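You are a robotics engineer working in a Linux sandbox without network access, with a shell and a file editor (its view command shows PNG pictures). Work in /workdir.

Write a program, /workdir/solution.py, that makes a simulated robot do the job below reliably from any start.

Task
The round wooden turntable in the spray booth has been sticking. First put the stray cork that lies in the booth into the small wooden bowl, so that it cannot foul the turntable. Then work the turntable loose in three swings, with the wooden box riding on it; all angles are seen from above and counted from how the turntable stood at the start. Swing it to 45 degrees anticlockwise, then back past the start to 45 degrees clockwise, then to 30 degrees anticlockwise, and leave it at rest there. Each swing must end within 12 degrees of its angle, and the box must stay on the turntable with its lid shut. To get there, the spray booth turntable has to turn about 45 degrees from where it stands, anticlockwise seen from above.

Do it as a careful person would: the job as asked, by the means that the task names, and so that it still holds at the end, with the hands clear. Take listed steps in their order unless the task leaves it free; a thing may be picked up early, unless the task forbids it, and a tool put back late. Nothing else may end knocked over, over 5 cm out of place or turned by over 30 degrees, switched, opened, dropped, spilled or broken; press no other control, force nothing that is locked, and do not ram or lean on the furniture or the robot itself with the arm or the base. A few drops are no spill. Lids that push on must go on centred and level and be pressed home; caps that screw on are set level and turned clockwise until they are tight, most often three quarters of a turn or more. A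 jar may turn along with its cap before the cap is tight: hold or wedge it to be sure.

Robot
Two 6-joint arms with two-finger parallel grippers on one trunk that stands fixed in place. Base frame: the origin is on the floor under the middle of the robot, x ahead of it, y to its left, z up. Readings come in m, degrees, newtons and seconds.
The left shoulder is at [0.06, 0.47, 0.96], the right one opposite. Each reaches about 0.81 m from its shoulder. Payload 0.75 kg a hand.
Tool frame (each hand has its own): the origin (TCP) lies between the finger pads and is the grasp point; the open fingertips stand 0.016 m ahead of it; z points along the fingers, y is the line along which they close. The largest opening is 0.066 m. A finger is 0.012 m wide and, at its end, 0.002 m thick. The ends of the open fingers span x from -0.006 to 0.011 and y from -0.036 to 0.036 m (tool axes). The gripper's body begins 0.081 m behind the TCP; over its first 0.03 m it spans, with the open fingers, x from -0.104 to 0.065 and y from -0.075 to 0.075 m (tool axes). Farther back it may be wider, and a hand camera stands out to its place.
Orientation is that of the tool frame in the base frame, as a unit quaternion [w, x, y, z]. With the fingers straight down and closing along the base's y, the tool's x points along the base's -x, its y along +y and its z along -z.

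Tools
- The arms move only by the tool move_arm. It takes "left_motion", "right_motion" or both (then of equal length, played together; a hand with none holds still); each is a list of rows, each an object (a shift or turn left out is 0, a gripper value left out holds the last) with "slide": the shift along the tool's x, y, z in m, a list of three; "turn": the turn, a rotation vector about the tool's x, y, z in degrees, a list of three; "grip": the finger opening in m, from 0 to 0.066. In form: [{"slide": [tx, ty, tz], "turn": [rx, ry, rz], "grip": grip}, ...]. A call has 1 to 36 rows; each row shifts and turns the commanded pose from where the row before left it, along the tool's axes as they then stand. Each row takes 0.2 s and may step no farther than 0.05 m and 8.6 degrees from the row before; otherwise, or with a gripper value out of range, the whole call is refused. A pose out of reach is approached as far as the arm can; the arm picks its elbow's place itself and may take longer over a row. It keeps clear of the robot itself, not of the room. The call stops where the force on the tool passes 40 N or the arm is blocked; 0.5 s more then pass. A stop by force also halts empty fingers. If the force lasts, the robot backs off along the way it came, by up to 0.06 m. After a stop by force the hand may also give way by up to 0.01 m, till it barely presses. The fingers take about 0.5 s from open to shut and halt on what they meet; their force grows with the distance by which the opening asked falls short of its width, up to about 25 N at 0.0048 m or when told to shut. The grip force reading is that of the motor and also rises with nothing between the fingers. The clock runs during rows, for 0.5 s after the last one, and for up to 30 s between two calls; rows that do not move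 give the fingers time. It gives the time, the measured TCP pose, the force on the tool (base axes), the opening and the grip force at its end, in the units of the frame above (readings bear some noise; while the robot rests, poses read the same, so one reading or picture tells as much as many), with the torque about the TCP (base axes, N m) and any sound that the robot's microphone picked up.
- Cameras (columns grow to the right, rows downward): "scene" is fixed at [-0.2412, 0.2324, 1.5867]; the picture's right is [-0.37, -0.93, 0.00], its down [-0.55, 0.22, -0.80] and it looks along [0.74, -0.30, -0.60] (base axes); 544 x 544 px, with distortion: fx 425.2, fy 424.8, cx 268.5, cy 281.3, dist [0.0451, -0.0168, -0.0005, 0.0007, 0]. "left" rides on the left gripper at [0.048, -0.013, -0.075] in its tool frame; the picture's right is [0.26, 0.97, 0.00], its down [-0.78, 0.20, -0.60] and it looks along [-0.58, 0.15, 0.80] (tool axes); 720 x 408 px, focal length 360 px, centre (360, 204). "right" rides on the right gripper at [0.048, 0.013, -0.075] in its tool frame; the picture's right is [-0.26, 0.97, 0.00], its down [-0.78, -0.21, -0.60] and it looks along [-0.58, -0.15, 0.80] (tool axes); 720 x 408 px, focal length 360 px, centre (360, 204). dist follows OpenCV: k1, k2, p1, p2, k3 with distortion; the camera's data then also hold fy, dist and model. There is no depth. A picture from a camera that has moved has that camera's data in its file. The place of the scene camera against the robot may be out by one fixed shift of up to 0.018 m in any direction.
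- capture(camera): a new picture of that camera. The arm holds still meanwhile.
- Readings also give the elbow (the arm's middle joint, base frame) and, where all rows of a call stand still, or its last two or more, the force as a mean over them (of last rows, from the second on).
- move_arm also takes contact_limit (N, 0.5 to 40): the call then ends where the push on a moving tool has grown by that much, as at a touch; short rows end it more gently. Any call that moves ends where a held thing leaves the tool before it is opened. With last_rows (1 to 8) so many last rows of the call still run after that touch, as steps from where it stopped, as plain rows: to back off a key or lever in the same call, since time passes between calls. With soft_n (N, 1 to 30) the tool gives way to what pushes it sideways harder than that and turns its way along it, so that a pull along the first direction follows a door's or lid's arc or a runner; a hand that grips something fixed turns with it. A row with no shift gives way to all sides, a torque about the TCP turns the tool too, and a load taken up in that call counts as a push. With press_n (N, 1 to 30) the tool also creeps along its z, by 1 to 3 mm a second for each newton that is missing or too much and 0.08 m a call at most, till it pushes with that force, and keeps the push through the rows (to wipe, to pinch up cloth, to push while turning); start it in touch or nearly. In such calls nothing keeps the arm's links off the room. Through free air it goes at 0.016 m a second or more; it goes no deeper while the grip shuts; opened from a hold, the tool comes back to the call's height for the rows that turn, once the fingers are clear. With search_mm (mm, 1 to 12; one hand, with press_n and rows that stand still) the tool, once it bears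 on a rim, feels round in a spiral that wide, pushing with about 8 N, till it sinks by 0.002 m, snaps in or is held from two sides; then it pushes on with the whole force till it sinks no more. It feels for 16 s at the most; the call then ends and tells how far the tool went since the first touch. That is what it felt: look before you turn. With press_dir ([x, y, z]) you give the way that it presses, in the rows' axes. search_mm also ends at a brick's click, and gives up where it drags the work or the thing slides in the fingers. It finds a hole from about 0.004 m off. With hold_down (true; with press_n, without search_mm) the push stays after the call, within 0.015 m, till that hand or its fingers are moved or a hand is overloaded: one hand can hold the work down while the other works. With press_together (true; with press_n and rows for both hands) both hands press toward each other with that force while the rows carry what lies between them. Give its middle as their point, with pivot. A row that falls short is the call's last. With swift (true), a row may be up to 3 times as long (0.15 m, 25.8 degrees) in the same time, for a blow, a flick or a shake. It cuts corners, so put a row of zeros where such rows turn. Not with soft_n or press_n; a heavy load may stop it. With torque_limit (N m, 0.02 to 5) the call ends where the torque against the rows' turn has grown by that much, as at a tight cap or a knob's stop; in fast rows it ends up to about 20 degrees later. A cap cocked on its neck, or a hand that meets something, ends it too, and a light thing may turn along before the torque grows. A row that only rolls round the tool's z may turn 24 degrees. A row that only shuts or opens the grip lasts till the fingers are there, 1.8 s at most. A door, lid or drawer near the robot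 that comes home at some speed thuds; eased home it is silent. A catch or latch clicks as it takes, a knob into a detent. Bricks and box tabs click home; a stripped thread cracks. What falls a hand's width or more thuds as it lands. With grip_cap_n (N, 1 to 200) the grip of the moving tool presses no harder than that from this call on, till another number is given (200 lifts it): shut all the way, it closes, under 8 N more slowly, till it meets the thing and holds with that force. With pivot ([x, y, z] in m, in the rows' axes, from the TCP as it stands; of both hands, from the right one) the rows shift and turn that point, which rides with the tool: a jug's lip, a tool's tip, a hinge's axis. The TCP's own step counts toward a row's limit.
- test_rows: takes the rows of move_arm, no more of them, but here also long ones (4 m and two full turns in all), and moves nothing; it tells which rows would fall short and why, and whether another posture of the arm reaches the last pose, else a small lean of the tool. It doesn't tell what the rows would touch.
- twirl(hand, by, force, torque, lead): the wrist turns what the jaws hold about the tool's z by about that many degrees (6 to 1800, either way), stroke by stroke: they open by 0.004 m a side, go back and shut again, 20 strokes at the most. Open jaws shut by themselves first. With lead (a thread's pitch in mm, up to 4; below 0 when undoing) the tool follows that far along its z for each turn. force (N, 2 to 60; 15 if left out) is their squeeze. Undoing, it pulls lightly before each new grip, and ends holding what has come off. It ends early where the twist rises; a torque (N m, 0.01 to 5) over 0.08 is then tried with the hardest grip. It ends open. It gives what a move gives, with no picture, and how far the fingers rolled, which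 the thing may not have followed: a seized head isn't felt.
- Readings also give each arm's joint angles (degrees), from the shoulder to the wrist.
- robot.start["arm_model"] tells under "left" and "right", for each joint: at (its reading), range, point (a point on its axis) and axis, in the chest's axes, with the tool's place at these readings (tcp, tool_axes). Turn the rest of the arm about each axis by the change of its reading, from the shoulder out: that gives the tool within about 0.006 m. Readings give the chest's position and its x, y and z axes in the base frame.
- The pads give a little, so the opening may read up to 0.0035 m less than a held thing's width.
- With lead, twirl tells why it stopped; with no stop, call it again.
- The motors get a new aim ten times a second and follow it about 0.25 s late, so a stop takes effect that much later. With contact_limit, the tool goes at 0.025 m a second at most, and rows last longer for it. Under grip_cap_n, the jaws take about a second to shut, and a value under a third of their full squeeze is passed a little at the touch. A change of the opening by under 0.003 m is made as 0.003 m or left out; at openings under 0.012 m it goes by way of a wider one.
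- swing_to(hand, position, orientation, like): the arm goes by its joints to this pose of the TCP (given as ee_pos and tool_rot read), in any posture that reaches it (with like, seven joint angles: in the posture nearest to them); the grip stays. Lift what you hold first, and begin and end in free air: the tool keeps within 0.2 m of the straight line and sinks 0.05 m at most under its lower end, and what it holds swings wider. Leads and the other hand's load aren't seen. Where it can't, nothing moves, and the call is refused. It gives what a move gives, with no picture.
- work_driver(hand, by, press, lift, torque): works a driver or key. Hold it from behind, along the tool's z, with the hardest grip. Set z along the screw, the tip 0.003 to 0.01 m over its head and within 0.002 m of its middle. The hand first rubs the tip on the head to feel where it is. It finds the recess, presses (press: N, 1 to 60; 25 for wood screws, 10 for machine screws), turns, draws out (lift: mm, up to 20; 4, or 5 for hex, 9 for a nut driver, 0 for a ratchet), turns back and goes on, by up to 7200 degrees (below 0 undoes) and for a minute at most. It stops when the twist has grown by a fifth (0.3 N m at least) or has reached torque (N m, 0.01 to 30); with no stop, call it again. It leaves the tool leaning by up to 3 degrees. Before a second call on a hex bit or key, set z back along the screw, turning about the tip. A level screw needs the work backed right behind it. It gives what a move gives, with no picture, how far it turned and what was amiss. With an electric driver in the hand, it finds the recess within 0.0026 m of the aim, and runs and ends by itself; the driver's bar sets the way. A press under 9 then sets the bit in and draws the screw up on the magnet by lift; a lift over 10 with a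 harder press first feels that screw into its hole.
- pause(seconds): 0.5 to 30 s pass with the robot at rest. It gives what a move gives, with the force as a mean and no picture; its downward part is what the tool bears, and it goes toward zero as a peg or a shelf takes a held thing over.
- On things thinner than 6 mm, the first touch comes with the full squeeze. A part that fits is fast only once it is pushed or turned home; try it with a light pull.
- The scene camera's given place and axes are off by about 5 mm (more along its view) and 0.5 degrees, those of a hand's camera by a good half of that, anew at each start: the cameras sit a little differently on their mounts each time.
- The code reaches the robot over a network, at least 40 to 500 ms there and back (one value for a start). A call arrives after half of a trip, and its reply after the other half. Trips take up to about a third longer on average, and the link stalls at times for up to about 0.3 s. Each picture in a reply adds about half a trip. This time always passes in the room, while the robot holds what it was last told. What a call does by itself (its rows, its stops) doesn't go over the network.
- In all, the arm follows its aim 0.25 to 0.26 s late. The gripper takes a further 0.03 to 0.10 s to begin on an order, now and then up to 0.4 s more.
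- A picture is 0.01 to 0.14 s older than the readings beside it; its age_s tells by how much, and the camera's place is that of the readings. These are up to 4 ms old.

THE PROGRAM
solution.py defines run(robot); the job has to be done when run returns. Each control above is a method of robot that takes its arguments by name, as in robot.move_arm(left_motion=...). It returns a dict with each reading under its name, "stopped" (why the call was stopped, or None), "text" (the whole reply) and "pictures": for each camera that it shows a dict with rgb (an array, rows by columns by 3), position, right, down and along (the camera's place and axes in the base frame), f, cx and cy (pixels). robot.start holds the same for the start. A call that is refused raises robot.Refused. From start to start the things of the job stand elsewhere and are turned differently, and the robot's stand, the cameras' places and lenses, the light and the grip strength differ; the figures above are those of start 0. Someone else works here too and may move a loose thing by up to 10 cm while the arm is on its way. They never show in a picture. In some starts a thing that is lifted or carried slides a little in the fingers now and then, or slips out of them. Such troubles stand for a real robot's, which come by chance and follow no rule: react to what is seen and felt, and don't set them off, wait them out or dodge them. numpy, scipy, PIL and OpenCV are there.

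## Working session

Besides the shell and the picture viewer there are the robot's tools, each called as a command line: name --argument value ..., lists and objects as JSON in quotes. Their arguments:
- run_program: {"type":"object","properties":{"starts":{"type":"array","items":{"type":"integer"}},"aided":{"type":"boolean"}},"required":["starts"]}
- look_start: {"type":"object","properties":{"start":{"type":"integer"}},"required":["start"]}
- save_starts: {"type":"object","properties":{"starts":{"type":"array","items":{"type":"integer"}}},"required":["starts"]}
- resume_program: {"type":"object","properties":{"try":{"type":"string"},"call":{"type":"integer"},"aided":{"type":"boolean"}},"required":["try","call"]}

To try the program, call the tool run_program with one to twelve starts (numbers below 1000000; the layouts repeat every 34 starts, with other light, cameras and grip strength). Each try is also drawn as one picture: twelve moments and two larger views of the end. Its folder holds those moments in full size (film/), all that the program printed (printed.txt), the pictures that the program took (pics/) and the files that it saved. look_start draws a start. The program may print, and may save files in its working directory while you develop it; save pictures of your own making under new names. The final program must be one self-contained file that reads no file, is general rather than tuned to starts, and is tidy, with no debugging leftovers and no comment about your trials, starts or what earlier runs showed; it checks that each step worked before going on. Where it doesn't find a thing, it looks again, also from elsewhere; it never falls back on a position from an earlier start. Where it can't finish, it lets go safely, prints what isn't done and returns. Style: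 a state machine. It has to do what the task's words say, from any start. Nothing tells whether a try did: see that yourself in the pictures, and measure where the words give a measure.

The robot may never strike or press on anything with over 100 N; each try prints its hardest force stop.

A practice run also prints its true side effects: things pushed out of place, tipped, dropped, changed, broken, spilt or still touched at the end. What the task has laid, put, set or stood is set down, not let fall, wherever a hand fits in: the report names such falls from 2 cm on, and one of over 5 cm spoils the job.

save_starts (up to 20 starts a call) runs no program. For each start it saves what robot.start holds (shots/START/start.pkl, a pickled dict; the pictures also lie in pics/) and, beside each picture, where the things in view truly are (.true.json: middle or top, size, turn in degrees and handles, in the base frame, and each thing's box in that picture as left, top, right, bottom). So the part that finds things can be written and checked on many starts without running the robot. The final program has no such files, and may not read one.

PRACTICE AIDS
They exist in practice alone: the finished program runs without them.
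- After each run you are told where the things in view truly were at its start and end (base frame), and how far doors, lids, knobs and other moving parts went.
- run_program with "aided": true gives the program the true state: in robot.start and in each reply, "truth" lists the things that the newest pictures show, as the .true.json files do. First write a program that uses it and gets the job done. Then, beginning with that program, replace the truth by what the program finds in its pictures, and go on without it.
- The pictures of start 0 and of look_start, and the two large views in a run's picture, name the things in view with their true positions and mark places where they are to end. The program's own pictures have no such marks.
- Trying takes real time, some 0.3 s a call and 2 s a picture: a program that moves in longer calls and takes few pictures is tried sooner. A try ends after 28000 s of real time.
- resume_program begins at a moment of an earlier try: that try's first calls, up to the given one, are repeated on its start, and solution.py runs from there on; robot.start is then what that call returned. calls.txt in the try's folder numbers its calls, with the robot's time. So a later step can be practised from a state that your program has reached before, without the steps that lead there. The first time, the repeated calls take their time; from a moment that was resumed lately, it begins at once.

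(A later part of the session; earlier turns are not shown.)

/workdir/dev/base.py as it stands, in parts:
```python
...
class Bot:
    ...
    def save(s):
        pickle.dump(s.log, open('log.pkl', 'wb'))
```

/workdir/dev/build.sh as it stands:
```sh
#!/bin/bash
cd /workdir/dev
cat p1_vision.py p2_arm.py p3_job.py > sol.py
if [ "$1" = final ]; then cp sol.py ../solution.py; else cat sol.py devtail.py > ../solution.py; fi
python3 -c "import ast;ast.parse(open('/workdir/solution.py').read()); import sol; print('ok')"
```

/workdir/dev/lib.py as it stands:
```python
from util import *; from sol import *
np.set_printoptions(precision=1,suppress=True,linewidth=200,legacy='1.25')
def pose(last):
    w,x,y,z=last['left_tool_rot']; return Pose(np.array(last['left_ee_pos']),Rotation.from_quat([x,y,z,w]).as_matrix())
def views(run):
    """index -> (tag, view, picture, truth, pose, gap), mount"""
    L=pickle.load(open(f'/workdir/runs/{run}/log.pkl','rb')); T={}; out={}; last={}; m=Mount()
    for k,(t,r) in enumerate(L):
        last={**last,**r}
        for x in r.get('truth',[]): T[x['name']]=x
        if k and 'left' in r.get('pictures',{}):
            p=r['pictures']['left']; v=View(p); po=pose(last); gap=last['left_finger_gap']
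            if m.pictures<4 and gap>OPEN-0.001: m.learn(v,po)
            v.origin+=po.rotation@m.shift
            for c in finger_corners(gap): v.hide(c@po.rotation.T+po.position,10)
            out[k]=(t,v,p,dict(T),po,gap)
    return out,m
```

View /workdir/runs/026_start10209/pics/050_left.png

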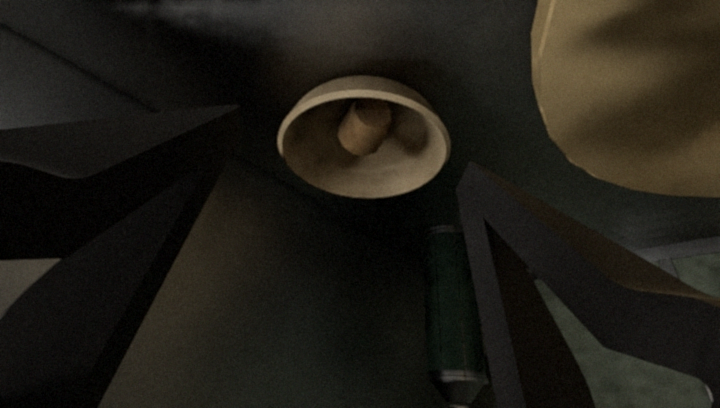

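run_program --starts '[10201,10203,10205,10207,10208,10210,10212,10213,10215,10217,10218]' --aided false

```text
start 10201: the program ran to its end; ended at 141 s after 79 calls; force stops 0; side effects: bottle cork was dropped, not set down; bottle cork was let fall 5 cm into its place; picture: runs/027_start10201/film.png
truly, at the start (base frame, m): bottle cork middle [0.492, 0.167, 0.887], turned 138.0 degrees; nut bowl middle [0.607, -0.007, 0.891], turned 122.0 degrees; spray booth turntable middle [0.69, 0.25, 0.906], turned to 0.0 degrees (shut 0.0, open 360.0); settled paint tin middle [0.47, -0.45, 0.927], turned -90.0 degrees; spray booth fan switch middle [0.381, -0.18, 1.156], turned to -0.0 degrees (shut 0.0, open 50.0); tin shaker door middle [0.679, -0.454, 1.101], turned to 0.0 degrees (shut 0.0, open 110.0); keepsake box lid middle [0.688, 0.25, 0.996], turned to -0.0 degrees (shut 0.0, open 100.0); keepsake box middle [0.69, 0.25, 0.954], turned -90.0 degrees
truly, at the end (base frame, m): bottle cork middle [0.599, -0.005, 0.894], turned -137.0 degrees; nut bowl middle [0.607, -0.007, 0.891], turned 122.0 degrees; spray booth turntable middle [0.69, 0.25, 0.906], turned to 35.6 degrees (shut 0.0, open 360.0); settled paint tin middle [0.47, -0.45, 0.927], turned -90.0 degrees; spray booth fan switch middle [0.381, -0.18, 1.156], turned to -0.0 degrees (shut 0.0, open 50.0); keepsake box lid middle [0.688, 0.249, 0.996], turned to -0.0 degrees (shut 0.0, open 100.0); tin shaker door middle [0.679, -0.454, 1.101], turned to 0.0 degrees (shut 0.0, open 110.0); keepsake box middle [0.69, 0.25, 0.954], turned -54.0 degrees
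truly, parts that move: spray booth turntable turns from 0 (shut) to 360 (open) degrees: 0 at the start, -53.1 to 51.1 on the way, 35.6 at the end; spray booth fan switch turns from 0 (shut) to 50 (open) degrees: -0 at the start, -0 to -0 on the way, -0 at the end; tin shaker door turns from 0 (shut) to 110 (open) degrees: 0 at the start, 0 to 0 on the way, 0 at the end; keepsake box lid turns from 0 (shut) to 100 (open) degrees: -0 at the start, -0 to -0 on the way, -0 at the end; lacquer spray can button slides from 0 (shut) to 3 (open) mm: -0 at the start, -0 to -0 on the way, -0 at the end; tin shaker start button slides from 0 (shut) to 4 (open) mm: -0 at the start, -0 to -0 on the way, -0 at the end
'set_down_cork' was stopped: stopped in row 4 (left hand): the held thing left the tool; the commanded pose is now the measured one
The cork has left the fingers; looking for it.
The swing to 45 degrees ended at 50.
The swing to -45 degrees ended at -50.
The swing to 30 degrees ended at 39.
Done: the cork is in the bowl and the turntable has made its three swings.

start 10203: the program ran to its end; ended at 135 s after 75 calls; force stops 0; side effects: none; picture: runs/027_start10203/film.png
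truly, at the start (base frame, m): bottle cork middle [0.557, 0.156, 0.887], turned 141.0 degrees; nut bowl middle [0.628, 0.015, 0.891], turned -130.0 degrees; spray booth turntable middle [0.74, 0.25, 0.906], turned to 0.0 degrees (shut 0.0, open 360.0); spray booth fan switch middle [0.431, -0.18, 1.156], turned to -0.0 degrees (shut 0.0, open 50.0)
truly, at the end (base frame, m): bottle cork middle [0.634, 0.014, 0.894], turned 97.0 degrees; nut bowl middle [0.628, 0.016, 0.891], turned -129.0 degrees; spray booth turntable middle [0.74, 0.25, 0.906], turned to 28.4 degrees (shut 0.0, open 360.0); spray booth fan switch middle [0.431, -0.18, 1.156], turned to -0.0 degrees (shut 0.0, open 50.0); keepsake box lid middle [0.738, 0.249, 0.996], turned to -0.0 degrees (shut 0.0, open 100.0); keepsake box middle [0.74, 0.25, 0.954], turned -62.0 degrees; settled paint tin middle [0.52, -0.45, 0.927], turned -90.0 degrees
truly, parts that move: spray booth turntable turns from 0 (shut) to 360 (open) degrees: 0 at the start, -48.3 to 46.5 on the way, 28.4 at the end; spray booth fan switch turns from 0 (shut) to 50 (open) degrees: -0 at the start, -0 to -0 on the way, -0 at the end; keepsake box lid turns from 0 (shut) to 100 (open) degrees: -0 at the start, -0 to -0 on the way, -0 at the end; lacquer spray can button slides from 0 (shut) to 3 (open) mm: -0 at the start, -0 to -0 on the way, -0 at the end
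The swing to 45 degrees ended at 46.
The swing to -45 degrees ended at -44.
The swing to 30 degrees ended at 29.
Done: the cork is in the bowl and the turntable has made its three swings.

start 10205: the program ran to its end; ended at 134 s after 78 calls; force stops 0; side effects: none; picture: runs/027_start10205/film.png
truly, at the start (base frame, m): bottle cork middle [0.375, 0.027, 0.887], turned -123.0 degrees; nut bowl middle [0.607, -0.007, 0.891], turned -56.0 degrees; spray booth turntable middle [0.59, 0.3, 0.906], turned to 0.0 degrees (shut 0.0, open 360.0); settled paint tin middle [0.37, -0.4, 0.927], turned -90.0 degrees; tin shaker door middle [0.579, -0.404, 1.101], turned to 0.0 degrees (shut 0.0, open 110.0); keepsake box lid middle [0.588, 0.3, 0.996], turned to -0.0 degrees (shut 0.0, open 100.0); keepsake box middle [0.59, 0.3, 0.954], turned -90.0 degrees; spray booth fan switch middle [0.281, -0.13, 1.156], turned to -0.0 degrees (shut 0.0, open 50.0); tin shaker stop button middle [0.584, -0.422, 0.912], slid to -0.0 (shut 0.0, open 0.004); tin shaker start button middle [0.584, -0.378, 0.912], slid to -0.0 (shut 0.0, open 0.004); resin inlay tile middle [0.38, -0.8, 0.888], turned -82.0 degrees; curing box door middle [0.579, -0.805, 1.066], turned to 0.0 degrees (shut 0.0, open 110.0)
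truly, at the end (base frame, m): bottle cork middle [0.623, -0.009, 0.894], turned -105.0 degrees; nut bowl middle [0.607, -0.007, 0.891], turned -56.0 degrees; spray booth turntable middle [0.59, 0.3, 0.906], turned to 30.2 degrees (shut 0.0, open 360.0); settled paint tin middle [0.37, -0.4, 0.927], turned -90.0 degrees; tin shaker door middle [0.579, -0.404, 1.101], turned to 0.0 degrees (shut 0.0, open 110.0); spray booth fan switch middle [0.281, -0.13, 1.156], turned to -0.0 degrees (shut 0.0, open 50.0); keepsake box lid middle [0.588, 0.299, 0.996], turned to -0.0 degrees (shut 0.0, open 100.0); tin shaker stop button middle [0.584, -0.422, 0.912], slid to -0.0 (shut 0.0, open 0.004); tin shaker start button middle [0.584, -0.378, 0.912], slid to -0.0 (shut 0.0, open 0.004); keepsake box middle [0.59, 0.3, 0.954], turned -60.0 degrees; resin inlay tile middle [0.38, -0.8, 0.888], turned -82.0 degrees; curing box door middle [0.579, -0.805, 1.066], turned to 0.0 degrees (shut 0.0, open 110.0)
truly, parts that move: spray booth turntable turns from 0 (shut) to 360 (open) degrees: 0 at the start, -46.5 to 48.1 on the way, 30.2 at the end; tin shaker door turns from 0 (shut) to 110 (open) degrees: 0 at the start, 0 to 0 on the way, 0 at the end; keepsake box lid turns from 0 (shut) to 100 (open) degrees: -0 at the start, -0 to -0 on the way, -0 at the end; spray booth fan switch turns from 0 (shut) to 50 (open) degrees: -0 at the start, -0 to -0 on the way, -0 at the end; tin shaker stop button slides from 0 (shut) to 4 (open) mm: -0 at the start, -0 to -0 on the way, -0 at the end; tin shaker start button slides from 0 (shut) to 4 (open) mm: -0 at the start, -0 to -0 on the way, -0 at the end; curing box door turns from 0 (shut) to 110 (open) degrees: 0 at the start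, 0 to 0 on the way, 0 at the end; lacquer spray can button slides from 0 (shut) to 3 (open) mm: -0 at the start, -0 to -0 on the way, -0 at the end
The swing to 45 degrees ended at 46.
The swing to -45 degrees ended at -45.
The swing to 30 degrees ended at 32.
Done: the cork is in the bowl and the turntable has made its three swings.

start 10207: the program ran to its end; ended at 149 s after 80 calls; force stops 0; side effects: none; picture: runs/027_start10207/film.png
truly, at the start (base frame, m): bottle cork middle [0.394, 0.094, 0.887], turned -70.0 degrees; nut bowl middle [0.542, -0.024, 0.891], turned -109.0 degrees; spray booth turntable middle [0.59, 0.3, 0.906], turned to 0.0 degrees (shut 0.0, open 360.0); keepsake box lid middle [0.588, 0.3, 0.996], turned to -0.0 degrees (shut 0.0, open 100.0); settled paint tin middle [0.37, -0.4, 0.927], turned -90.0 degrees; keepsake box middle [0.59, 0.3, 0.954], turned -90.0 degrees; tin shaker door middle [0.579, -0.404, 1.101], turned to 0.0 degrees (shut 0.0, open 110.0); spray booth fan switch middle [0.281, -0.13, 1.156], turned to -0.0 degrees (shut 0.0, open 50.0); tin shaker stop button middle [0.584, -0.422, 0.912], slid to -0.0 (shut 0.0, open 0.004); tin shaker start button middle [0.584, -0.378, 0.912], slid to -0.0 (shut 0.0, open 0.004); resin inlay tile middle [0.38, -0.8, 0.888], turned -82.0 degrees; curing box door middle [0.579, -0.805, 1.066], turned to 0.0 degrees (shut 0.0, open 110.0)
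truly, at the end (base frame, m): bottle cork middle [0.543, -0.026, 0.894], turned -65.0 degrees; nut bowl middle [0.542, -0.024, 0.891], turned -109.0 degrees; spray booth turntable middle [0.59, 0.3, 0.906], turned to 28.5 degrees (shut 0.0, open 360.0); settled paint tin middle [0.37, -0.4, 0.927], turned -90.0 degrees; tin shaker door middle [0.579, -0.404, 1.101], turned to 0.0 degrees (shut 0.0, open 110.0); spray booth fan switch middle [0.281, -0.13, 1.156], turned to -0.0 degrees (shut 0.0, open 50.0); keepsake box lid middle [0.588, 0.299, 0.996], turned to -0.0 degrees (shut 0.0, open 100.0); tin shaker stop button middle [0.584, -0.422, 0.912], slid to -0.0 (shut 0.0, open 0.004); tin shaker start button middle [0.584, -0.378, 0.912], slid to -0.0 (shut 0.0, open 0.004); keepsake box middle [0.59, 0.3, 0.954], turned -61.0 degrees; resin inlay tile middle [0.38, -0.8, 0.888], turned -82.0 degrees; curing box door middle [0.579, -0.805, 1.066], turned to 0.0 degrees (shut 0.0, open 110.0)
truly, parts that move: spray booth turntable turns from 0 (shut) to 360 (open) degrees: 0 at the start, -47.9 to 46.2 on the way, 28.5 at the end; keepsake box lid turns from 0 (shut) to 100 (open) degrees: -0 at the start, -0 to -0 on the way, -0 at the end; tin shaker door turns from 0 (shut) to 110 (open) degrees: 0 at the start, 0 to 0 on the way, 0 at the end; spray booth fan switch turns from 0 (shut) to 50 (open) degrees: -0 at the start, -0 to -0 on the way, -0 at the end; tin shaker stop button slides from 0 (shut) to 4 (open) mm: -0 at the start, -0 to -0 on the way, -0 at the end; tin shaker start button slides from 0 (shut) to 4 (open) mm: -0 at the start, -0 to -0 on the way, -0 at the end; curing box door turns from 0 (shut) to 110 (open) degrees: 0 at the start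, 0 to 0 on the way, 0 at the end; lacquer spray can button slides from 0 (shut) to 3 (open) mm: -0 at the start, -0 to -0 on the way, -0 at the end
The swing to 45 degrees ended at 44.
The swing to -45 degrees ended at -45.
The swing to 30 degrees ended at 28.
Done: the cork is in the bowl and the turntable has made its three swings.

start 10208: the program ran to its end; ended at 142 s after 75 calls; force stops 0; side effects: none; picture: runs/027_start10208/film.png
truly, at the start (base frame, m): bottle cork middle [0.411, 0.32, 0.887], turned -120.0 degrees; nut bowl middle [0.575, 0.013, 0.891], turned -159.0 degrees; spray booth turntable middle [0.64, 0.25, 0.906], turned to 0.0 degrees (shut 0.0, open 360.0); settled paint tin middle [0.42, -0.45, 0.927], turned -90.0 degrees; spray booth fan switch middle [0.331, -0.18, 1.156], turned to -0.0 degrees (shut 0.0, open 50.0); tin shaker door middle [0.629, -0.454, 1.101], turned to 0.0 degrees (shut 0.0, open 110.0); keepsake box lid middle [0.638, 0.25, 0.996], turned to -0.0 degrees (shut 0.0, open 100.0); keepsake box middle [0.64, 0.25, 0.954], turned -90.0 degrees; tin shaker stop button middle [0.634, -0.472, 0.912], slid to -0.0 (shut 0.0, open 0.004); tin shaker start button middle [0.634, -0.428, 0.912], slid to -0.0 (shut 0.0, open 0.004)
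truly, at the end (base frame, m): bottle cork middle [0.58, 0.012, 0.894], turned -134.0 degrees; nut bowl middle [0.575, 0.013, 0.891], turned -159.0 degrees; spray booth turntable middle [0.64, 0.25, 0.906], turned to 29.1 degrees (shut 0.0, open 360.0); settled paint tin middle [0.42, -0.45, 0.927], turned -90.0 degrees; spray booth fan switch middle [0.331, -0.18, 1.156], turned to -0.0 degrees (shut 0.0, open 50.0); tin shaker door middle [0.629, -0.454, 1.101], turned to 0.0 degrees (shut 0.0, open 110.0); keepsake box lid middle [0.638, 0.249, 0.996], turned to -0.0 degrees (shut 0.0, open 100.0); keepsake box middle [0.64, 0.25, 0.954], turned -61.0 degrees; tin shaker stop button middle [0.634, -0.472, 0.912], slid to -0.0 (shut 0.0, open 0.004); tin shaker start button middle [0.634, -0.428, 0.912], slid to -0.0 (shut 0.0, open 0.004)
truly, parts that move: spray booth turntable turns from 0 (shut) to 360 (open) degrees: 0 at the start, -46.9 to 47.4 on the way, 29.1 at the end; spray booth fan switch turns from 0 (shut) to 50 (open) degrees: -0 at the start, -0 to -0 on the way, -0 at the end; tin shaker door turns from 0 (shut) to 110 (open) degrees: 0 at the start, 0 to 0 on the way, 0 at the end; keepsake box lid turns from 0 (shut) to 100 (open) degrees: -0 at the start, -0 to -0 on the way, -0 at the end; tin shaker stop button slides from 0 (shut) to 4 (open) mm: -0 at the start, -0 to -0 on the way, -0 at the end; tin shaker start button slides from 0 (shut) to 4 (open) mm: -0 at the start, -0 to -0 on the way, -0 at the end; lacquer spray can button slides from 0 (shut) to 3 (open) mm: -0 at the start, -0 to -0 on the way, -0 at the end
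The swing to 45 degrees ended at 46.
The swing to -45 degrees ended at -44.
The swing to 30 degrees ended at 30.
Done: the cork is in the bowl and the turntable has made its three swings.

start 10210: the program ran to its end; ended at 141 s after 82 calls; force stops 0; side effects: none; picture: runs/027_start10210/film.png
truly, at the start (base frame, m): bottle cork middle [0.384, 0.071, 0.887], turned 121.0 degrees; nut bowl middle [0.602, -0.015, 0.891], turned -62.0 degrees; spray booth turntable middle [0.59, 0.3, 0.906], turned to 0.0 degrees (shut 0.0, open 360.0); settled paint tin middle [0.37, -0.4, 0.927], turned -90.0 degrees; keepsake box lid middle [0.588, 0.3, 0.996], turned to -0.0 degrees (shut 0.0, open 100.0); tin shaker door middle [0.579, -0.404, 1.101], turned to 0.0 degrees (shut 0.0, open 110.0); keepsake box middle [0.59, 0.3, 0.954], turned -90.0 degrees; spray booth fan switch middle [0.281, -0.13, 1.156], turned to -0.0 degrees (shut 0.0, open 50.0); tin shaker stop button middle [0.584, -0.422, 0.912], slid to -0.0 (shut 0.0, open 0.004); tin shaker start button middle [0.584, -0.378, 0.912], slid to -0.0 (shut 0.0, open 0.004); resin inlay tile middle [0.38, -0.8, 0.888], turned -82.0 degrees; curing box door middle [0.579, -0.805, 1.066], turned to 0.0 degrees (shut 0.0, open 110.0)
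truly, at the end (base frame, m): bottle cork middle [0.611, -0.027, 0.894], turned 133.0 degrees; nut bowl middle [0.602, -0.015, 0.891], turned -62.0 degrees; spray booth turntable middle [0.59, 0.3, 0.906], turned to 31.6 degrees (shut 0.0, open 360.0); settled paint tin middle [0.37, -0.4, 0.927], turned -90.0 degrees; tin shaker door middle [0.579, -0.404, 1.101], turned to 0.0 degrees (shut 0.0, open 110.0); spray booth fan switch middle [0.281, -0.13, 1.156], turned to -0.0 degrees (shut 0.0, open 50.0); keepsake box lid middle [0.588, 0.299, 0.996], turned to -0.0 degrees (shut 0.0, open 100.0); tin shaker stop button middle [0.584, -0.422, 0.912], slid to -0.0 (shut 0.0, open 0.004); tin shaker start button middle [0.584, -0.378, 0.912], slid to -0.0 (shut 0.0, open 0.004); keepsake box middle [0.59, 0.3, 0.954], turned -58.0 degrees; resin inlay tile middle [0.38, -0.8, 0.888], turned -82.0 degrees; curing box door middle [0.579, -0.805, 1.066], turned to 0.0 degrees (shut 0.0, open 110.0)
truly, parts that move: spray booth turntable turns from 0 (shut) to 360 (open) degrees: 0 at the start, -45 to 45.2 on the way, 31.6 at the end; keepsake box lid turns from 0 (shut) to 100 (open) degrees: -0 at the start, -0 to -0 on the way, -0 at the end; tin shaker door turns from 0 (shut) to 110 (open) degrees: 0 at the start, 0 to 0 on the way, 0 at the end; spray booth fan switch turns from 0 (shut) to 50 (open) degrees: -0 at the start, -0 to -0 on the way, -0 at the end; tin shaker stop button slides from 0 (shut) to 4 (open) mm: -0 at the start, -0 to -0 on the way, -0 at the end; tin shaker start button slides from 0 (shut) to 4 (open) mm: -0 at the start, -0 to -0 on the way, -0 at the end; curing box door turns from 0 (shut) to 110 (open) degrees: 0 at the start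, 0 to 0 on the way, 0 at the end; tin shaker cradle slides from -20 (shut) to 20 (open) mm: 0 at the start, 0 to 0 on the way, 0 at the end
The swing to 45 degrees ended at 44.
The swing to -45 degrees ended at -40.
The swing to 30 degrees ended at 31.
Done: the cork is in the bowl and the turntable has made its three swings.

start 10212: the program ran to its end; ended at 169 s after 94 calls; force stops 0; side effects: none; picture: runs/027_start10212/film.png
truly, at the start (base frame, m): bottle cork middle [0.518, 0.073, 0.887], turned -126.0 degrees; nut bowl middle [0.568, -0.058, 0.891], turned 148.0 degrees; spray booth turntable middle [0.69, 0.25, 0.906], turned to 0.0 degrees (shut 0.0, open 360.0); spray booth fan switch middle [0.381, -0.18, 1.156], turned to -0.0 degrees (shut 0.0, open 50.0); keepsake box lid middle [0.688, 0.25, 0.996], turned to -0.0 degrees (shut 0.0, open 100.0); keepsake box middle [0.69, 0.25, 0.954], turned -90.0 degrees
truly, at the end (base frame, m): bottle cork middle [0.566, -0.065, 0.894], turned -148.0 degrees; nut bowl middle [0.568, -0.058, 0.891], turned 148.0 degrees; spray booth turntable middle [0.69, 0.25, 0.906], turned to 24.1 degrees (shut 0.0, open 360.0); spray booth fan switch middle [0.381, -0.18, 1.156], turned to -0.0 degrees (shut 0.0, open 50.0); keepsake box lid middle [0.688, 0.249, 0.996], turned to -0.0 degrees (shut 0.0, open 100.0); keepsake box middle [0.69, 0.25, 0.954], turned -66.0 degrees; settled paint tin middle [0.47, -0.45, 0.927], turned -90.0 degrees
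truly, parts that move: spray booth turntable turns from 0 (shut) to 360 (open) degrees: 0 at the start, -52.1 to 43.6 on the way, 24.1 at the end; spray booth fan switch turns from 0 (shut) to 50 (open) degrees: -0 at the start, -0 to -0 on the way, -0 at the end; keepsake box lid turns from 0 (shut) to 100 (open) degrees: -0 at the start, -0 to -0 on the way, -0 at the end; lacquer spray can button slides from 0 (shut) to 3 (open) mm: -0 at the start, -0 to -0 on the way, -0 at the end
The swing to 45 degrees ended at 42.
The swing to -45 degrees ended at -47.
The swing to 30 degrees ended at 27.
Done: the cork is in the bowl and the turntable has made its three swings.

start 10213: the program ran to its end; ended at 146 s after 83 calls; force stops 0; side effects: none; picture: runs/027_start10213/film.png
truly, at the start (base frame, m): bottle cork middle [0.447, 0.115, 0.887], turned -18.0 degrees; nut bowl middle [0.475, -0.066, 0.891], turned 121.0 degrees; spray booth turntable middle [0.69, 0.25, 0.906], turned to 0.0 degrees (shut 0.0, open 360.0); spray booth fan switch middle [0.381, -0.18, 1.156], turned to -0.0 degrees (shut 0.0, open 50.0); drying rag middle [0.202, 0.61, 1.118], its own corners [[0.109, 0.601, 1.013], [0.293, 0.592, 1.031], [0.286, 0.626, 1.022], [0.1, 0.611, 1.04]], 14% lying open; keepsake box lid middle [0.688, 0.25, 0.996], turned to -0.0 degrees (shut 0.0, open 100.0); keepsake box middle [0.69, 0.25, 0.954], turned -90.0 degrees
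truly, at the end (base frame, m): bottle cork middle [0.476, -0.068, 0.894], turned -19.0 degrees; nut bowl middle [0.475, -0.066, 0.891], turned 121.0 degrees; spray booth turntable middle [0.69, 0.25, 0.906], turned to 28.8 degrees (shut 0.0, open 360.0); spray booth fan switch middle [0.381, -0.18, 1.156], turned to -0.0 degrees (shut 0.0, open 50.0); drying rag middle [0.202, 0.61, 1.118], its own corners [[0.109, 0.601, 1.013], [0.293, 0.592, 1.031], [0.286, 0.626, 1.022], [0.1, 0.611, 1.04]], 14% lying open; keepsake box lid middle [0.688, 0.249, 0.996], turned to -0.0 degrees (shut 0.0, open 100.0); keepsake box middle [0.69, 0.25, 0.954], turned -61.0 degrees; settled paint tin middle [0.47, -0.45, 0.927], turned -90.0 degrees
truly, parts that move: spray booth turntable turns from 0 (shut) to 360 (open) degrees: 0 at the start, -46.3 to 44.5 on the way, 28.8 at the end; spray booth fan switch turns from 0 (shut) to 50 (open) degrees: -0 at the start, -0 to -0 on the way, -0 at the end; keepsake box lid turns from 0 (shut) to 100 (open) degrees: -0 at the start, -0 to -0 on the way, -0 at the end; lacquer spray can button slides from 0 (shut) to 3 (open) mm: -0 at the start, -0 to -0 on the way, -0 at the end
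The swing to 45 degrees ended at 44.
The swing to -45 degrees ended at -45.
The swing to 30 degrees ended at 30.
Done: the cork is in the bowl and the turntable has made its three swings.

start 10215: the program ran to its end; ended at 138 s after 73 calls; force stops 0; side effects: none; picture: runs/027_start10215/film.png
truly, at the start (base frame, m): bottle cork middle [0.493, 0.189, 0.887], turned -20.0 degrees; nut bowl middle [0.587, 0.001, 0.891], turned -3.0 degrees; spray booth turntable middle [0.74, 0.25, 0.906], turned to 0.0 degrees (shut 0.0, open 360.0); settled paint tin middle [0.52, -0.45, 0.927], turned -90.0 degrees; spray booth fan switch middle [0.431, -0.18, 1.156], turned to -0.0 degrees (shut 0.0, open 50.0); keepsake box lid middle [0.738, 0.25, 0.996], turned to -0.0 degrees (shut 0.0, open 100.0); keepsake box middle [0.74, 0.25, 0.954], turned -90.0 degrees; tin shaker door middle [0.729, -0.454, 1.101], turned to 0.0 degrees (shut 0.0, open 110.0)
truly, at the end (base frame, m): bottle cork middle [0.591, -0.001, 0.894], turned -29.0 degrees; nut bowl middle [0.587, 0.001, 0.891], turned -3.0 degrees; spray booth turntable middle [0.74, 0.25, 0.906], turned to 31.0 degrees (shut 0.0, open 360.0); settled paint tin middle [0.52, -0.45, 0.927], turned -90.0 degrees; spray booth fan switch middle [0.431, -0.18, 1.156], turned to -0.0 degrees (shut 0.0, open 50.0); keepsake box lid middle [0.738, 0.249, 0.996], turned to -0.0 degrees (shut 0.0, open 100.0); keepsake box middle [0.74, 0.25, 0.954], turned -59.0 degrees; tin shaker door middle [0.729, -0.454, 1.101], turned to 0.0 degrees (shut 0.0, open 110.0)
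truly, parts that move: spray booth turntable turns from 0 (shut) to 360 (open) degrees: 0 at the start, -45.5 to 48.6 on the way, 31 at the end; spray booth fan switch turns from 0 (shut) to 50 (open) degrees: -0 at the start, -0 to -0 on the way, -0 at the end; keepsake box lid turns from 0 (shut) to 100 (open) degrees: -0 at the start, -0 to -0 on the way, -0 at the end; tin shaker door turns from 0 (shut) to 110 (open) degrees: 0 at the start, 0 to 0 on the way, 0 at the end; lacquer spray can button slides from 0 (shut) to 3 (open) mm: -0 at the start, -0 to -0 on the way, -0 at the end
The swing to 45 degrees ended at 47.
The swing to -45 degrees ended at -44.
The swing to 30 degrees ended at 32.
Done: the cork is in the bowl and the turntable has made its three swings.

start 10217: the program ran to its end; ended at 120 s after 73 calls; force stops 0; side effects: none; picture: runs/027_start10217/film.png
truly, at the start (base frame, m): bottle cork middle [0.478, 0.096, 0.887], turned 126.0 degrees; nut bowl middle [0.608, -0.03, 0.891], turned 113.0 degrees; spray booth turntable middle [0.59, 0.3, 0.906], turned to 0.0 degrees (shut 0.0, open 360.0); keepsake box lid middle [0.588, 0.3, 0.996], turned to -0.0 degrees (shut 0.0, open 100.0); settled paint tin middle [0.37, -0.4, 0.927], turned -90.0 degrees; keepsake box middle [0.59, 0.3, 0.954], turned -90.0 degrees; tin shaker door middle [0.579, -0.404, 1.101], turned to 0.0 degrees (shut 0.0, open 110.0); spray booth fan switch middle [0.281, -0.13, 1.156], turned to -0.0 degrees (shut 0.0, open 50.0); tin shaker stop button middle [0.584, -0.422, 0.912], slid to -0.0 (shut 0.0, open 0.004); tin shaker start button middle [0.584, -0.378, 0.912], slid to -0.0 (shut 0.0, open 0.004); resin inlay tile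 middle [0.38, -0.8, 0.888], turned -82.0 degrees; curing box door middle [0.579, -0.805, 1.066], turned to 0.0 degrees (shut 0.0, open 110.0)
truly, at the end (base frame, m): bottle cork middle [0.61, -0.035, 0.894], turned 94.0 degrees; nut bowl middle [0.608, -0.03, 0.891], turned 113.0 degrees; spray booth turntable middle [0.59, 0.3, 0.906], turned to 29.5 degrees (shut 0.0, open 360.0); settled paint tin middle [0.37, -0.4, 0.927], turned -90.0 degrees; tin shaker door middle [0.579, -0.404, 1.101], turned to 0.0 degrees (shut 0.0, open 110.0); spray booth fan switch middle [0.281, -0.13, 1.156], turned to -0.0 degrees (shut 0.0, open 50.0); keepsake box lid middle [0.588, 0.299, 0.996], turned to -0.0 degrees (shut 0.0, open 100.0); tin shaker stop button middle [0.584, -0.422, 0.912], slid to -0.0 (shut 0.0, open 0.004); tin shaker start button middle [0.584, -0.378, 0.912], slid to -0.0 (shut 0.0, open 0.004); keepsake box middle [0.59, 0.3, 0.954], turned -60.0 degrees; resin inlay tile middle [0.38, -0.8, 0.888], turned -82.0 degrees; curing box door middle [0.579, -0.805, 1.066], turned to 0.0 degrees (shut 0.0, open 110.0)
truly, parts that move: spray booth turntable turns from 0 (shut) to 360 (open) degrees: 0 at the start, -48.2 to 46.1 on the way, 29.5 at the end; keepsake box lid turns from 0 (shut) to 100 (open) degrees: -0 at the start, -0 to -0 on the way, -0 at the end; tin shaker door turns from 0 (shut) to 110 (open) degrees: 0 at the start, 0 to 0 on the way, 0 at the end; spray booth fan switch turns from 0 (shut) to 50 (open) degrees: -0 at the start, -0 to -0 on the way, -0 at the end; tin shaker stop button slides from 0 (shut) to 4 (open) mm: -0 at the start, -0 to -0 on the way, -0 at the end; tin shaker start button slides from 0 (shut)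 to 4 (open) mm: -0 at the start, -0 to -0 on the way, -0 at the end; curing box door turns from 0 (shut) to 110 (open) degrees: 0 at the start, 0 to 0 on the way, 0 at the end; tin shaker cradle slides from -20 (shut) to 20 (open) mm: 0 at the start, 0 to 0 on the way, 0 at the end
The swing to 45 degrees ended at 45.
The swing to -45 degrees ended at -46.
The swing to 30 degrees ended at 30.
Done: the cork is in the bowl and the turntable has made its three swings.

start 10218: the program ran to its end; ended at 138 s after 74 calls; force stops 0; side effects: none; picture: runs/027_start10218/film.png
truly, at the start (base frame, m): bottle cork middle [0.486, 0.167, 0.887], turned -164.0 degrees; nut bowl middle [0.614, 0.014, 0.891], turned -94.0 degrees; spray booth turntable middle [0.69, 0.3, 0.906], turned to 0.0 degrees (shut 0.0, open 360.0); spray booth fan switch middle [0.381, -0.13, 1.156], turned to -0.0 degrees (shut 0.0, open 50.0); keepsake box lid middle [0.688, 0.3, 0.996], turned to -0.0 degrees (shut 0.0, open 100.0); keepsake box middle [0.69, 0.3, 0.954], turned -90.0 degrees; settled paint tin middle [0.47, -0.4, 0.927], turned -90.0 degrees
truly, at the end (base frame, m): bottle cork middle [0.617, 0.011, 0.894], turned -170.0 degrees; nut bowl middle [0.614, 0.014, 0.891], turned -94.0 degrees; spray booth turntable middle [0.69, 0.3, 0.906], turned to 31.3 degrees (shut 0.0, open 360.0); spray booth fan switch middle [0.381, -0.13, 1.156], turned to -0.0 degrees (shut 0.0, open 50.0); keepsake box lid middle [0.688, 0.299, 0.996], turned to -0.0 degrees (shut 0.0, open 100.0); settled paint tin middle [0.47, -0.4, 0.927], turned -90.0 degrees; keepsake box middle [0.69, 0.3, 0.954], turned -59.0 degrees
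truly, parts that move: spray booth turntable turns from 0 (shut) to 360 (open) degrees: 0 at the start, -48.9 to 47.5 on the way, 31.3 at the end; spray booth fan switch turns from 0 (shut) to 50 (open) degrees: -0 at the start, -0 to -0 on the way, -0 at the end; keepsake box lid turns from 0 (shut) to 100 (open) degrees: -0 at the start, -0 to -0 on the way, -0 at the end; lacquer spray can button slides from 0 (shut) to 3 (open) mm: -0 at the start, -0 to -0 on the way, -0 at the end
The swing to 45 degrees ended at 47.
The swing to -45 degrees ended at -46.
The swing to 30 degrees ended at 32.
Done: the cork is in the bowl and the turntable has made its three swings.
```

```bash
cd /workdir/runs/027_start10201 && ls; ls pics | grep png | tr '\n' ' '; echo; sed -n 20,52p calls.txt | tr '\n' ';'; echo; cat printed.txt; cat pics/0*_left.json | head -40; cat /workdir/dev/devtail.py; cat /workdir/dev/hv.py
```

```text
calls.txt
film
film.png
pics
printed.txt
solution.py
000_left.png 000_right.png 000_scene.png 003_left.png 006_left.png 008_left.png 011_left.png 013_left.png 016_left.png 018_left.png 021_left.png 023_left.png 025_scene.png 026_left.png 028_scene.png 029_left.png 031_left.png 038_left.png 040_left.png 050_left.png 056_left.png 059_left.png 072_left.png 086_left.png 099_left.png 
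20 34.2 s move_arm;21 34.3 s capture;22 34.9 s capture;23 36.9 s move_arm;24 37.1 s capture;25 37.5 s capture;26 39.7 s move_arm;27 39.9 s capture;28 44.1 s move_arm;29 45.4 s move_arm;30 46.8 s move_arm;31 49.3 s move_arm;32 49.4 s capture;33 51.0 s move_arm;34 51.2 s capture;35 52.6 s move_arm;36 53.6 s move_arm;37 54.7 s move_arm;38 56.7 s move_arm;39 57.9 s move_arm;40 58.9 s move_arm;41 60.6 s move_arm;42 60.8 s capture;43 63.8 s move_arm;44 66.0 s move_arm;45 67.2 s move_arm;46 69.1 s move_arm;47 69.2 s capture;48 74.0 s move_arm;49 74.1 s capture;50 75.5 s move_arm;51 79.5 s move_arm;52 83.2 s move_arm;
'set_down_cork' was stopped: stopped in row 4 (left hand): the held thing left the tool; the commanded pose is now the measured one
The cork has left the fingers; looking for it.
The swing to 45 degrees ended at 50.
The swing to -45 degrees ended at -50.
The swing to 30 degrees ended at 39.
Done: the cork is in the bowl and the turntable has made its three swings.
{"position": [0.2385, 0.1965, 1.1975], "right": [-0.255, 0.9669, 0.0096], "down": [0.7794, 0.1996, 0.5939], "along": [0.5723, 0.159, -0.8044], "f": 360.3, "cx": 360.0, "cy": 204.0, "age_s": 0.035}{"position": [0.28, 0.3872, 1.2466], "right": [0.2778, 0.9606, -0.0088], "down": [0.7631, -0.2151, 0.6094], "along": [0.5834, -0.1761, -0.7928], "f": 360.3, "cx": 360.0, "cy": 204.0, "age_s": 0.039}{"position": [0.5105, 0.4594, 1.1141], "right": [0.5833, 0.808, 0.0831], "down": [0.5441, -0.4646, 0.6987], "along": [0.6031, -0.3624, -0.7106], "f": 360.3, "cx": 360.0, "cy": 204.0, "age_s": 0.048}{"position": [0.4238, 0.1968, 1.1212], "right": [-0.0955, 0.9905, -0.0988], "down": [0.7025, 0.1373, 0.6984], "along": [0.7053, -0.0027, -0.7089], "f": 360.3, "cx": 360.0, "cy": 204.0, "age_s": 0.049}{"position": [0.3638, 0.3656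, 1.2599], "right": [0.2639, 0.964, -0.0322], "down": [0.7251, -0.1763, 0.6656], "along": [0.636, -0.199, -0.7456], "f": 360.3, "cx": 360.0, "cy": 204.0, "age_s": 0.051}{"position": [0.2383, 0.3151, 1.2455], "right": [0.5921, 0.8059, 0.0043], "down": [0.6413, -0.4743, 0.603], "along": [0.488, -0.3543, -0.7977], "f": 360.3, "cx": 360.0, "cy": 204.0, "age_s": 0.022}{"position": [0.4546, 0.1319, 1.054], "right": [0.6143, 0.7837, -0.0911], "down": [0.4865, -0.2854, 0.8257], "along": [0.6212, -0.5516, -0.5567], "f": 360.3, "cx": 360.0, "cy": 204.0, "age_s": 0.033}{"position": [0.2382, 0.3139, 1.245], "right": [0.594, 0.8045, -0.0018], "down": [0.6392, -0.4705, 0.6082], "along": [0.4885, -0.3625, -0.7937], "f": 360.3, "cx": 360.0, "cy": 204.0, "age_s": 0.039}{"position": [0.3975, 0.2403, 1.0466], "right": [0.5193, 0.8525, -0.0604], "down": [0.5688, -0.2919, 0.769], "along": [0.6379, -0.4337, -0.6364], "f": 360.3, "cx": 360.0, "cy": 204.0, "age_s": 0.036}{"position": [0.371, 0.2496, 1.0488], "right": [0.5261, 0.8477, -0.0684], "down": [0.5601, -0.2849, 0.7779], "along": [0.64, -0.4475, -0.6246], "f": 360.3, "cx": 360.0, "cy": 204.0, "age_s": 0.026}{"position": [0.375, 0.232, 0.9991], "right": [0.3731, 0.9209, -0.1126], "down": [0.4741, -0.0849, 0.8764], "along": [0.7975, -0.3804, -0.4683], "f": 360.3, "cx": 360.0, "cy": 204.0, "age_s": 0.036}{"position": [0.4059, 0.2052, 0.9824], "right": [0.376, 0.9202, -0.1083], "down": [0.4708, -0.089, 0.8778], "along": [0.7982, -0.3811, -0.4667], "f": 360.3, "cx": 360.0, "cy": 204.0, "age_s": 0.052}{"position": [0.4262, 0.1939, 0.9448], "right": [0.3858, 0.9155, -0.1141], "down": [0.4717, -0.0893, 0.8772], "along": [0.7929, -0.3923, -0.4663], "f": 360.3, "cx": 360.0, "cy": 204.0, "age_s": 0.048}{"position": [0.4884, 0.0702, 0.979], "right":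 [0.4957, 0.8539, -0.1586], "down": [0.2911, 0.0087, 0.9566], "along": [0.8183, -0.5203, -0.2443], "f": 360.3, "cx": 360.0, "cy": 204.0, "age_s": 0.038}{"position": [0.5274, 0.0288, 0.965], "right": [0.535, 0.8201, -0.2027], "down": [0.1325, 0.1555, 0.979], "along": [0.8344, -0.5506, -0.0255], "f": 360.3, "cx": 360.0, "cy": 204.0, "age_s": 0.04}{"position": [0.4901, 0.0631, 0.9934], "right": [0.4981, 0.8507, -0.1681], "down": [0.3002, 0.0127, 0.9538], "along": [0.8135, -0.5255, -0.249], "f": 360.3, "cx": 360.0, "cy": 204.0, "age_s": 0.036}{"position": [0.4615, 0.1163, 1.0576], "right": [0.635, 0.7637, -0.1163], "down": [0.4216, -0.2165, 0.8806], "along": [0.6473, -0.6083, -0.4594], "f": 360.3, "cx": 360.0, "cy": 204.0, "age_s": 0.03}{"position": [0.3605, 0.3636, 1.2598], "right": [0.2669, 0.9633, -0.0284], "down": [0.7187, -0.1793, 0.6717], "along": [0.642, -0.1996, -0.7403], "f": 360.3, "cx": 360.0, "cy": 204.0, "age_s": 0.032}{"position": [0.3617, 0.3652, 1.2651], "right": [0.2648, 0.964, -0.0227], "down": [0.7149, -0.1805, 0.6755], "along": [0.6472, -0.1951, -0.7369], "f": 360.3, "cx": 360.0, "cy": 204.0, "age_s": 0.05}{"position": [0.3603, 0.3625, 1.2632], "right": [0.2731, 0.9618, -0.02], "down": [0.7163, -0.1894, 0.6716], "along": [0.6422, -0.1978, -0.7406], "f": 360.3, "cx": 360.0, "cy": 204.0, "age_s": 0.044}{"position": [0.3602, 0.3643, 1.2651], "right": [0.2704, 0.9625, -0.0207], "down": [0.7121, -0.1855, 0.6771], "along": [0.6479, -0.1979, -0.7356], "f": 360.3, "cx": 360.0, "cy": 204.0, "age_s": 0.042}

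DROP = 0
FAKE_BOWL = 0
FORCE_BACK = 0
_run = run
def run(robot):
    import pickle, io, contextlib, traceback, time
    log = [('start', robot.start)]; truth = {}; out = io.StringIO()
    class Spy:
        start, Refused = robot.start, robot.Refused
        def __getattr__(s, name):
            def call(**k):
                r = getattr(robot, name)(**k)
                st = [f.name for f in traceback.extract_stack() if f.name not in ('call','run','g','move','<module>','play','_run_code','_run_module_as_main')]
                tag = ('cap ' if name == 'capture' else 'move ') + '/'.join(st)
                log.append((tag, {**r, 'args': k}))
                if name == 'capture':
                    for t in r.get('truth', []): truth[t['name']] = t
                    g = lambda n, k: truth.get(n, {}).get(k)
                    print(len(log)-1, tag, '| cork', g('bottle cork', 'centre'), g('bottle cork', 'tilt'), 'bowl', g('nut bowl', 'centre'), 'tt', g('spray booth turntable', 'now'))
                else:
                    print(len(log)-1, tag, r['left_ee_pos'], 'F', r['left_contact_force'], r['left_finger_gap'], r['stopped'] or '', 't', r['clock'])
                return r
            return call
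    _move = Arm.move
    def move(self, *goals, **k):
        a = self.pose.position
        try: _move(self, *goals, **k)
        finally: print('#   err', (1000*(self.pose.position-goals[-1].position)).round(1), 'of', round(1000*np.linalg.norm(a-goals[-1].position)), 'lean %.0f spare %.3f' % (lean_of(self.pose), self.posture(self.pose)[0]))
    Arm.move = move
    _carry = Job.carry_to; dropped = []
    def carry_to(self, point, lean):
        if DROP and len(dropped) < DROP:
            dropped.append(1); here = self.arm.pose
            mid = at_height(here.position + (point-here.position)*np.random.default_rng(int(1e4*here.position[0])).uniform(0.0, 0.35), 0.95)
            self.arm.move(self.arm.shifted(at_height(here.position, 0.95)))
            self.arm.move(self.arm.pose_at(mid, lean_of(here)+58, veer=np.random.default_rng(int(1e4*here.position[1]**2)).uniform(-25, 25)))
            self.arm.grip(0.05); self.arm.grip(0); print('forced drop')
            return False
        return _carry(self, point, lean)
    Job.carry_to = carry_to
    _take = Job.take_cork; faked = []
    def take_cork(self):
        nxt = _take(self)
        if FAKE_BOWL and self.hold is not None and not faked:
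            faked.append(1); rng = np.random.default_rng(int(1e4*self.cork[0]))
            for _ in range(200):
                p = self.booth.bowl + rng.uniform(0.06, 0.1)*level(rng.uniform(0, 360))
                if apart(p, self.booth.disc) > 0.23 and self.booth.inside(p, 0.06) and apart(p, self.arm.shoulder) < 0.76: break
            print('fake bowl offset', (p-self.booth.bowl).round(3)); self.booth.bowl = p
        return nxt
    Job.take_cork = take_cork
    _sbh = Job.see_bowl_holding
    def see_bowl_holding(self):
        r = _sbh(self)
        if FORCE_BACK and self.visits['set_down_cork'] == 1 and apart(self.arm.pose.position, self.booth.bowl) < 0.03: return None, False
        return r
    Job.see_bowl_holding = see_bowl_holding
    def spy(cls, name, show):
        f = getattr(cls, name)
        def g(self, *a, **k):
            r = f(self, *a, **k); print('#', name, show(self, r)); return r
        g.__name__ = name; setattr(cls, name, g)
    spy(Job, 'note_cork', lambda s, r: (r, s.cork, s.cork_heading, 'tool', s.arm.pose.rotation.T@(s.cork-s.arm.pose.position) if r else 0))
    spy(Job, 'plan_grasp', lambda s, r: (r, round(s.booth.clearance(s.grasp_pose(r), r.opening), 3), round(floor_clearance(s.grasp_pose(r), r.opening), 3)))
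    spy(Job, 'see_bowl', lambda s, r: (r, s.booth.bowl))
    spy(Job, 'see_bowl_holding', lambda s, r: ((r[1], None if r[0] is None else round(apart(r[0], s.booth.bowl), 3)), s.booth.bowl if r[0] is None else r[0], s.hold.middle))
    spy(Job, 'plan_release', lambda s, r: (r.position, round(lean_of(r)), 'drop', round(r.position[2]-s.cork_bottom(r.rotation)-(s.booth.bowl[2]-0.03), 3)))
    spy(Job, 'see_box', lambda s, r: (r, 'arc', s.arc, 'disc', s.booth.disc))
    np.set_printoptions(precision=4, suppress=True, legacy='1.25')
    try:
        with contextlib.redirect_stdout(out):
            _run(Spy())
    finally:
        open('trace.txt', 'w').write(out.getvalue())
        pickle.dump(log, open('log.pkl', 'wb'))
        print('\n'.join(l[:150] for l in out.getvalue().splitlines() if not l[:1].isdigit() and not l.startswith('#')))
import sys,re
from lib import *
from PIL import Image, ImageDraw
items=[a.split(':') for a in sys.argv[1:]]
W,H=540,306
im=Image.new('RGB',(W*3,H*len(items)))
cache={}
for row,(run,k) in enumerate(items):
    k=int(k)
    if run not in cache: cache[run]=views(run)[0]
    tag,v,p,T,po,gap=cache[run][k]
    tr=open(f'/workdir/runs/{run}/trace.txt').read().splitlines()
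    i=[n for n,l in enumerate(tr) if l.startswith(f'{k} cap')][0]
    a=re.findall(r'array\(\[(.*?)\]',tr[i+1]); est=np.array([float(x) for x in a[0].split(',')]) if a else None
    rgb=(255*(v.rgb/255)**0.7).astype(np.uint8).copy()
    wood=cv2.cvtColor(np.clip(v.wood/0.25*255,0,255).astype(np.uint8),cv2.COLOR_GRAY2RGB)
    g=np.linalg.norm([np.hypot(dx,dy) for dx,dy in v.colour_slopes],axis=0); g=cv2.cvtColor((255*np.tanh(g/0.08)).astype(np.uint8),cv2.COLOR_GRAY2RGB)
    if est is not None:
        for q in v.outline(BOWL,est[None],48)[0][0]:
            for a_ in (rgb,wood): cv2.circle(a_,tuple(np.clip(q,-999,9999).astype(int).tolist()),2,(255,0,0),-1)
    for c,a_ in enumerate((rgb,wood,g)):
        t=Image.fromarray(a_).resize((W,H)); ImageDraw.Draw(t).text((4,H-14),f'{run} {k}',fill=(255,255,0)); im.paste(t,(c*W,row*H))
im.save('/workdir/pics/a.png')
```

View /workdir/runs/027_start10201/film.png

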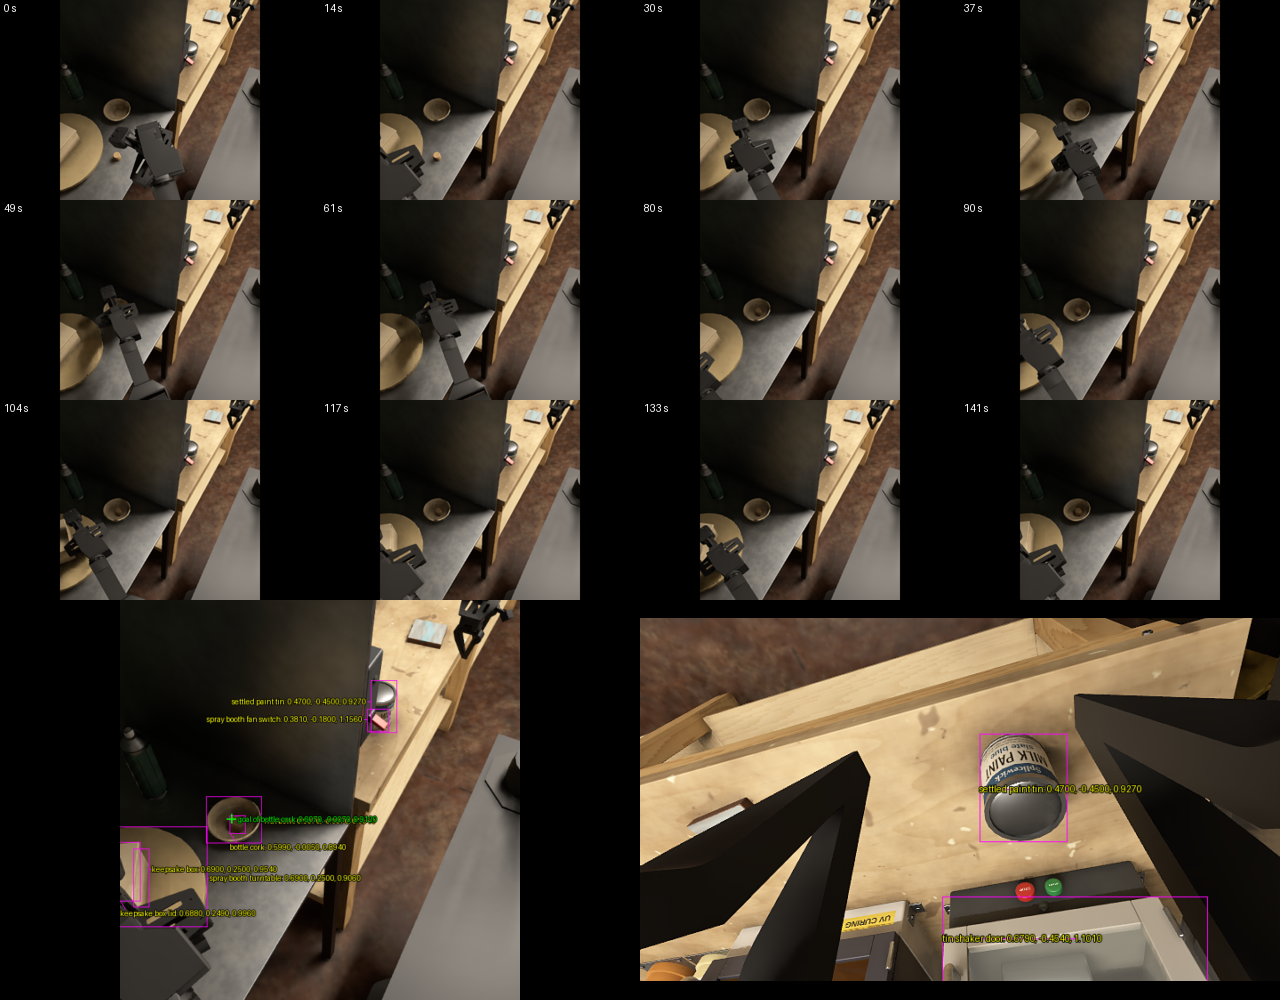

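```bash
cd /workdir/runs/027_start10201/pics && python3 - <<'E'
from PIL import Image, ImageDraw
import numpy as np
names=['031_left','038_left','040_left','050_left','056_left']
im=Image.new('RGB',(1440,408*3))
for i,n in enumerate(names):
    a=np.asarray(Image.open(n+'.png').convert('RGB'))/255
    t=Image.fromarray((255*a**0.65).astype(np.uint8)); ImageDraw.Draw(t).text((4,4),n,fill=(255,255,0))
    im.paste(t,((i%2)*720,(i//2)*408))
im.save('/workdir/pics/a.png')
E
cd /workdir/dev && cp ../solution.py final_v2.py && ./build.sh
```

```text
ok
```

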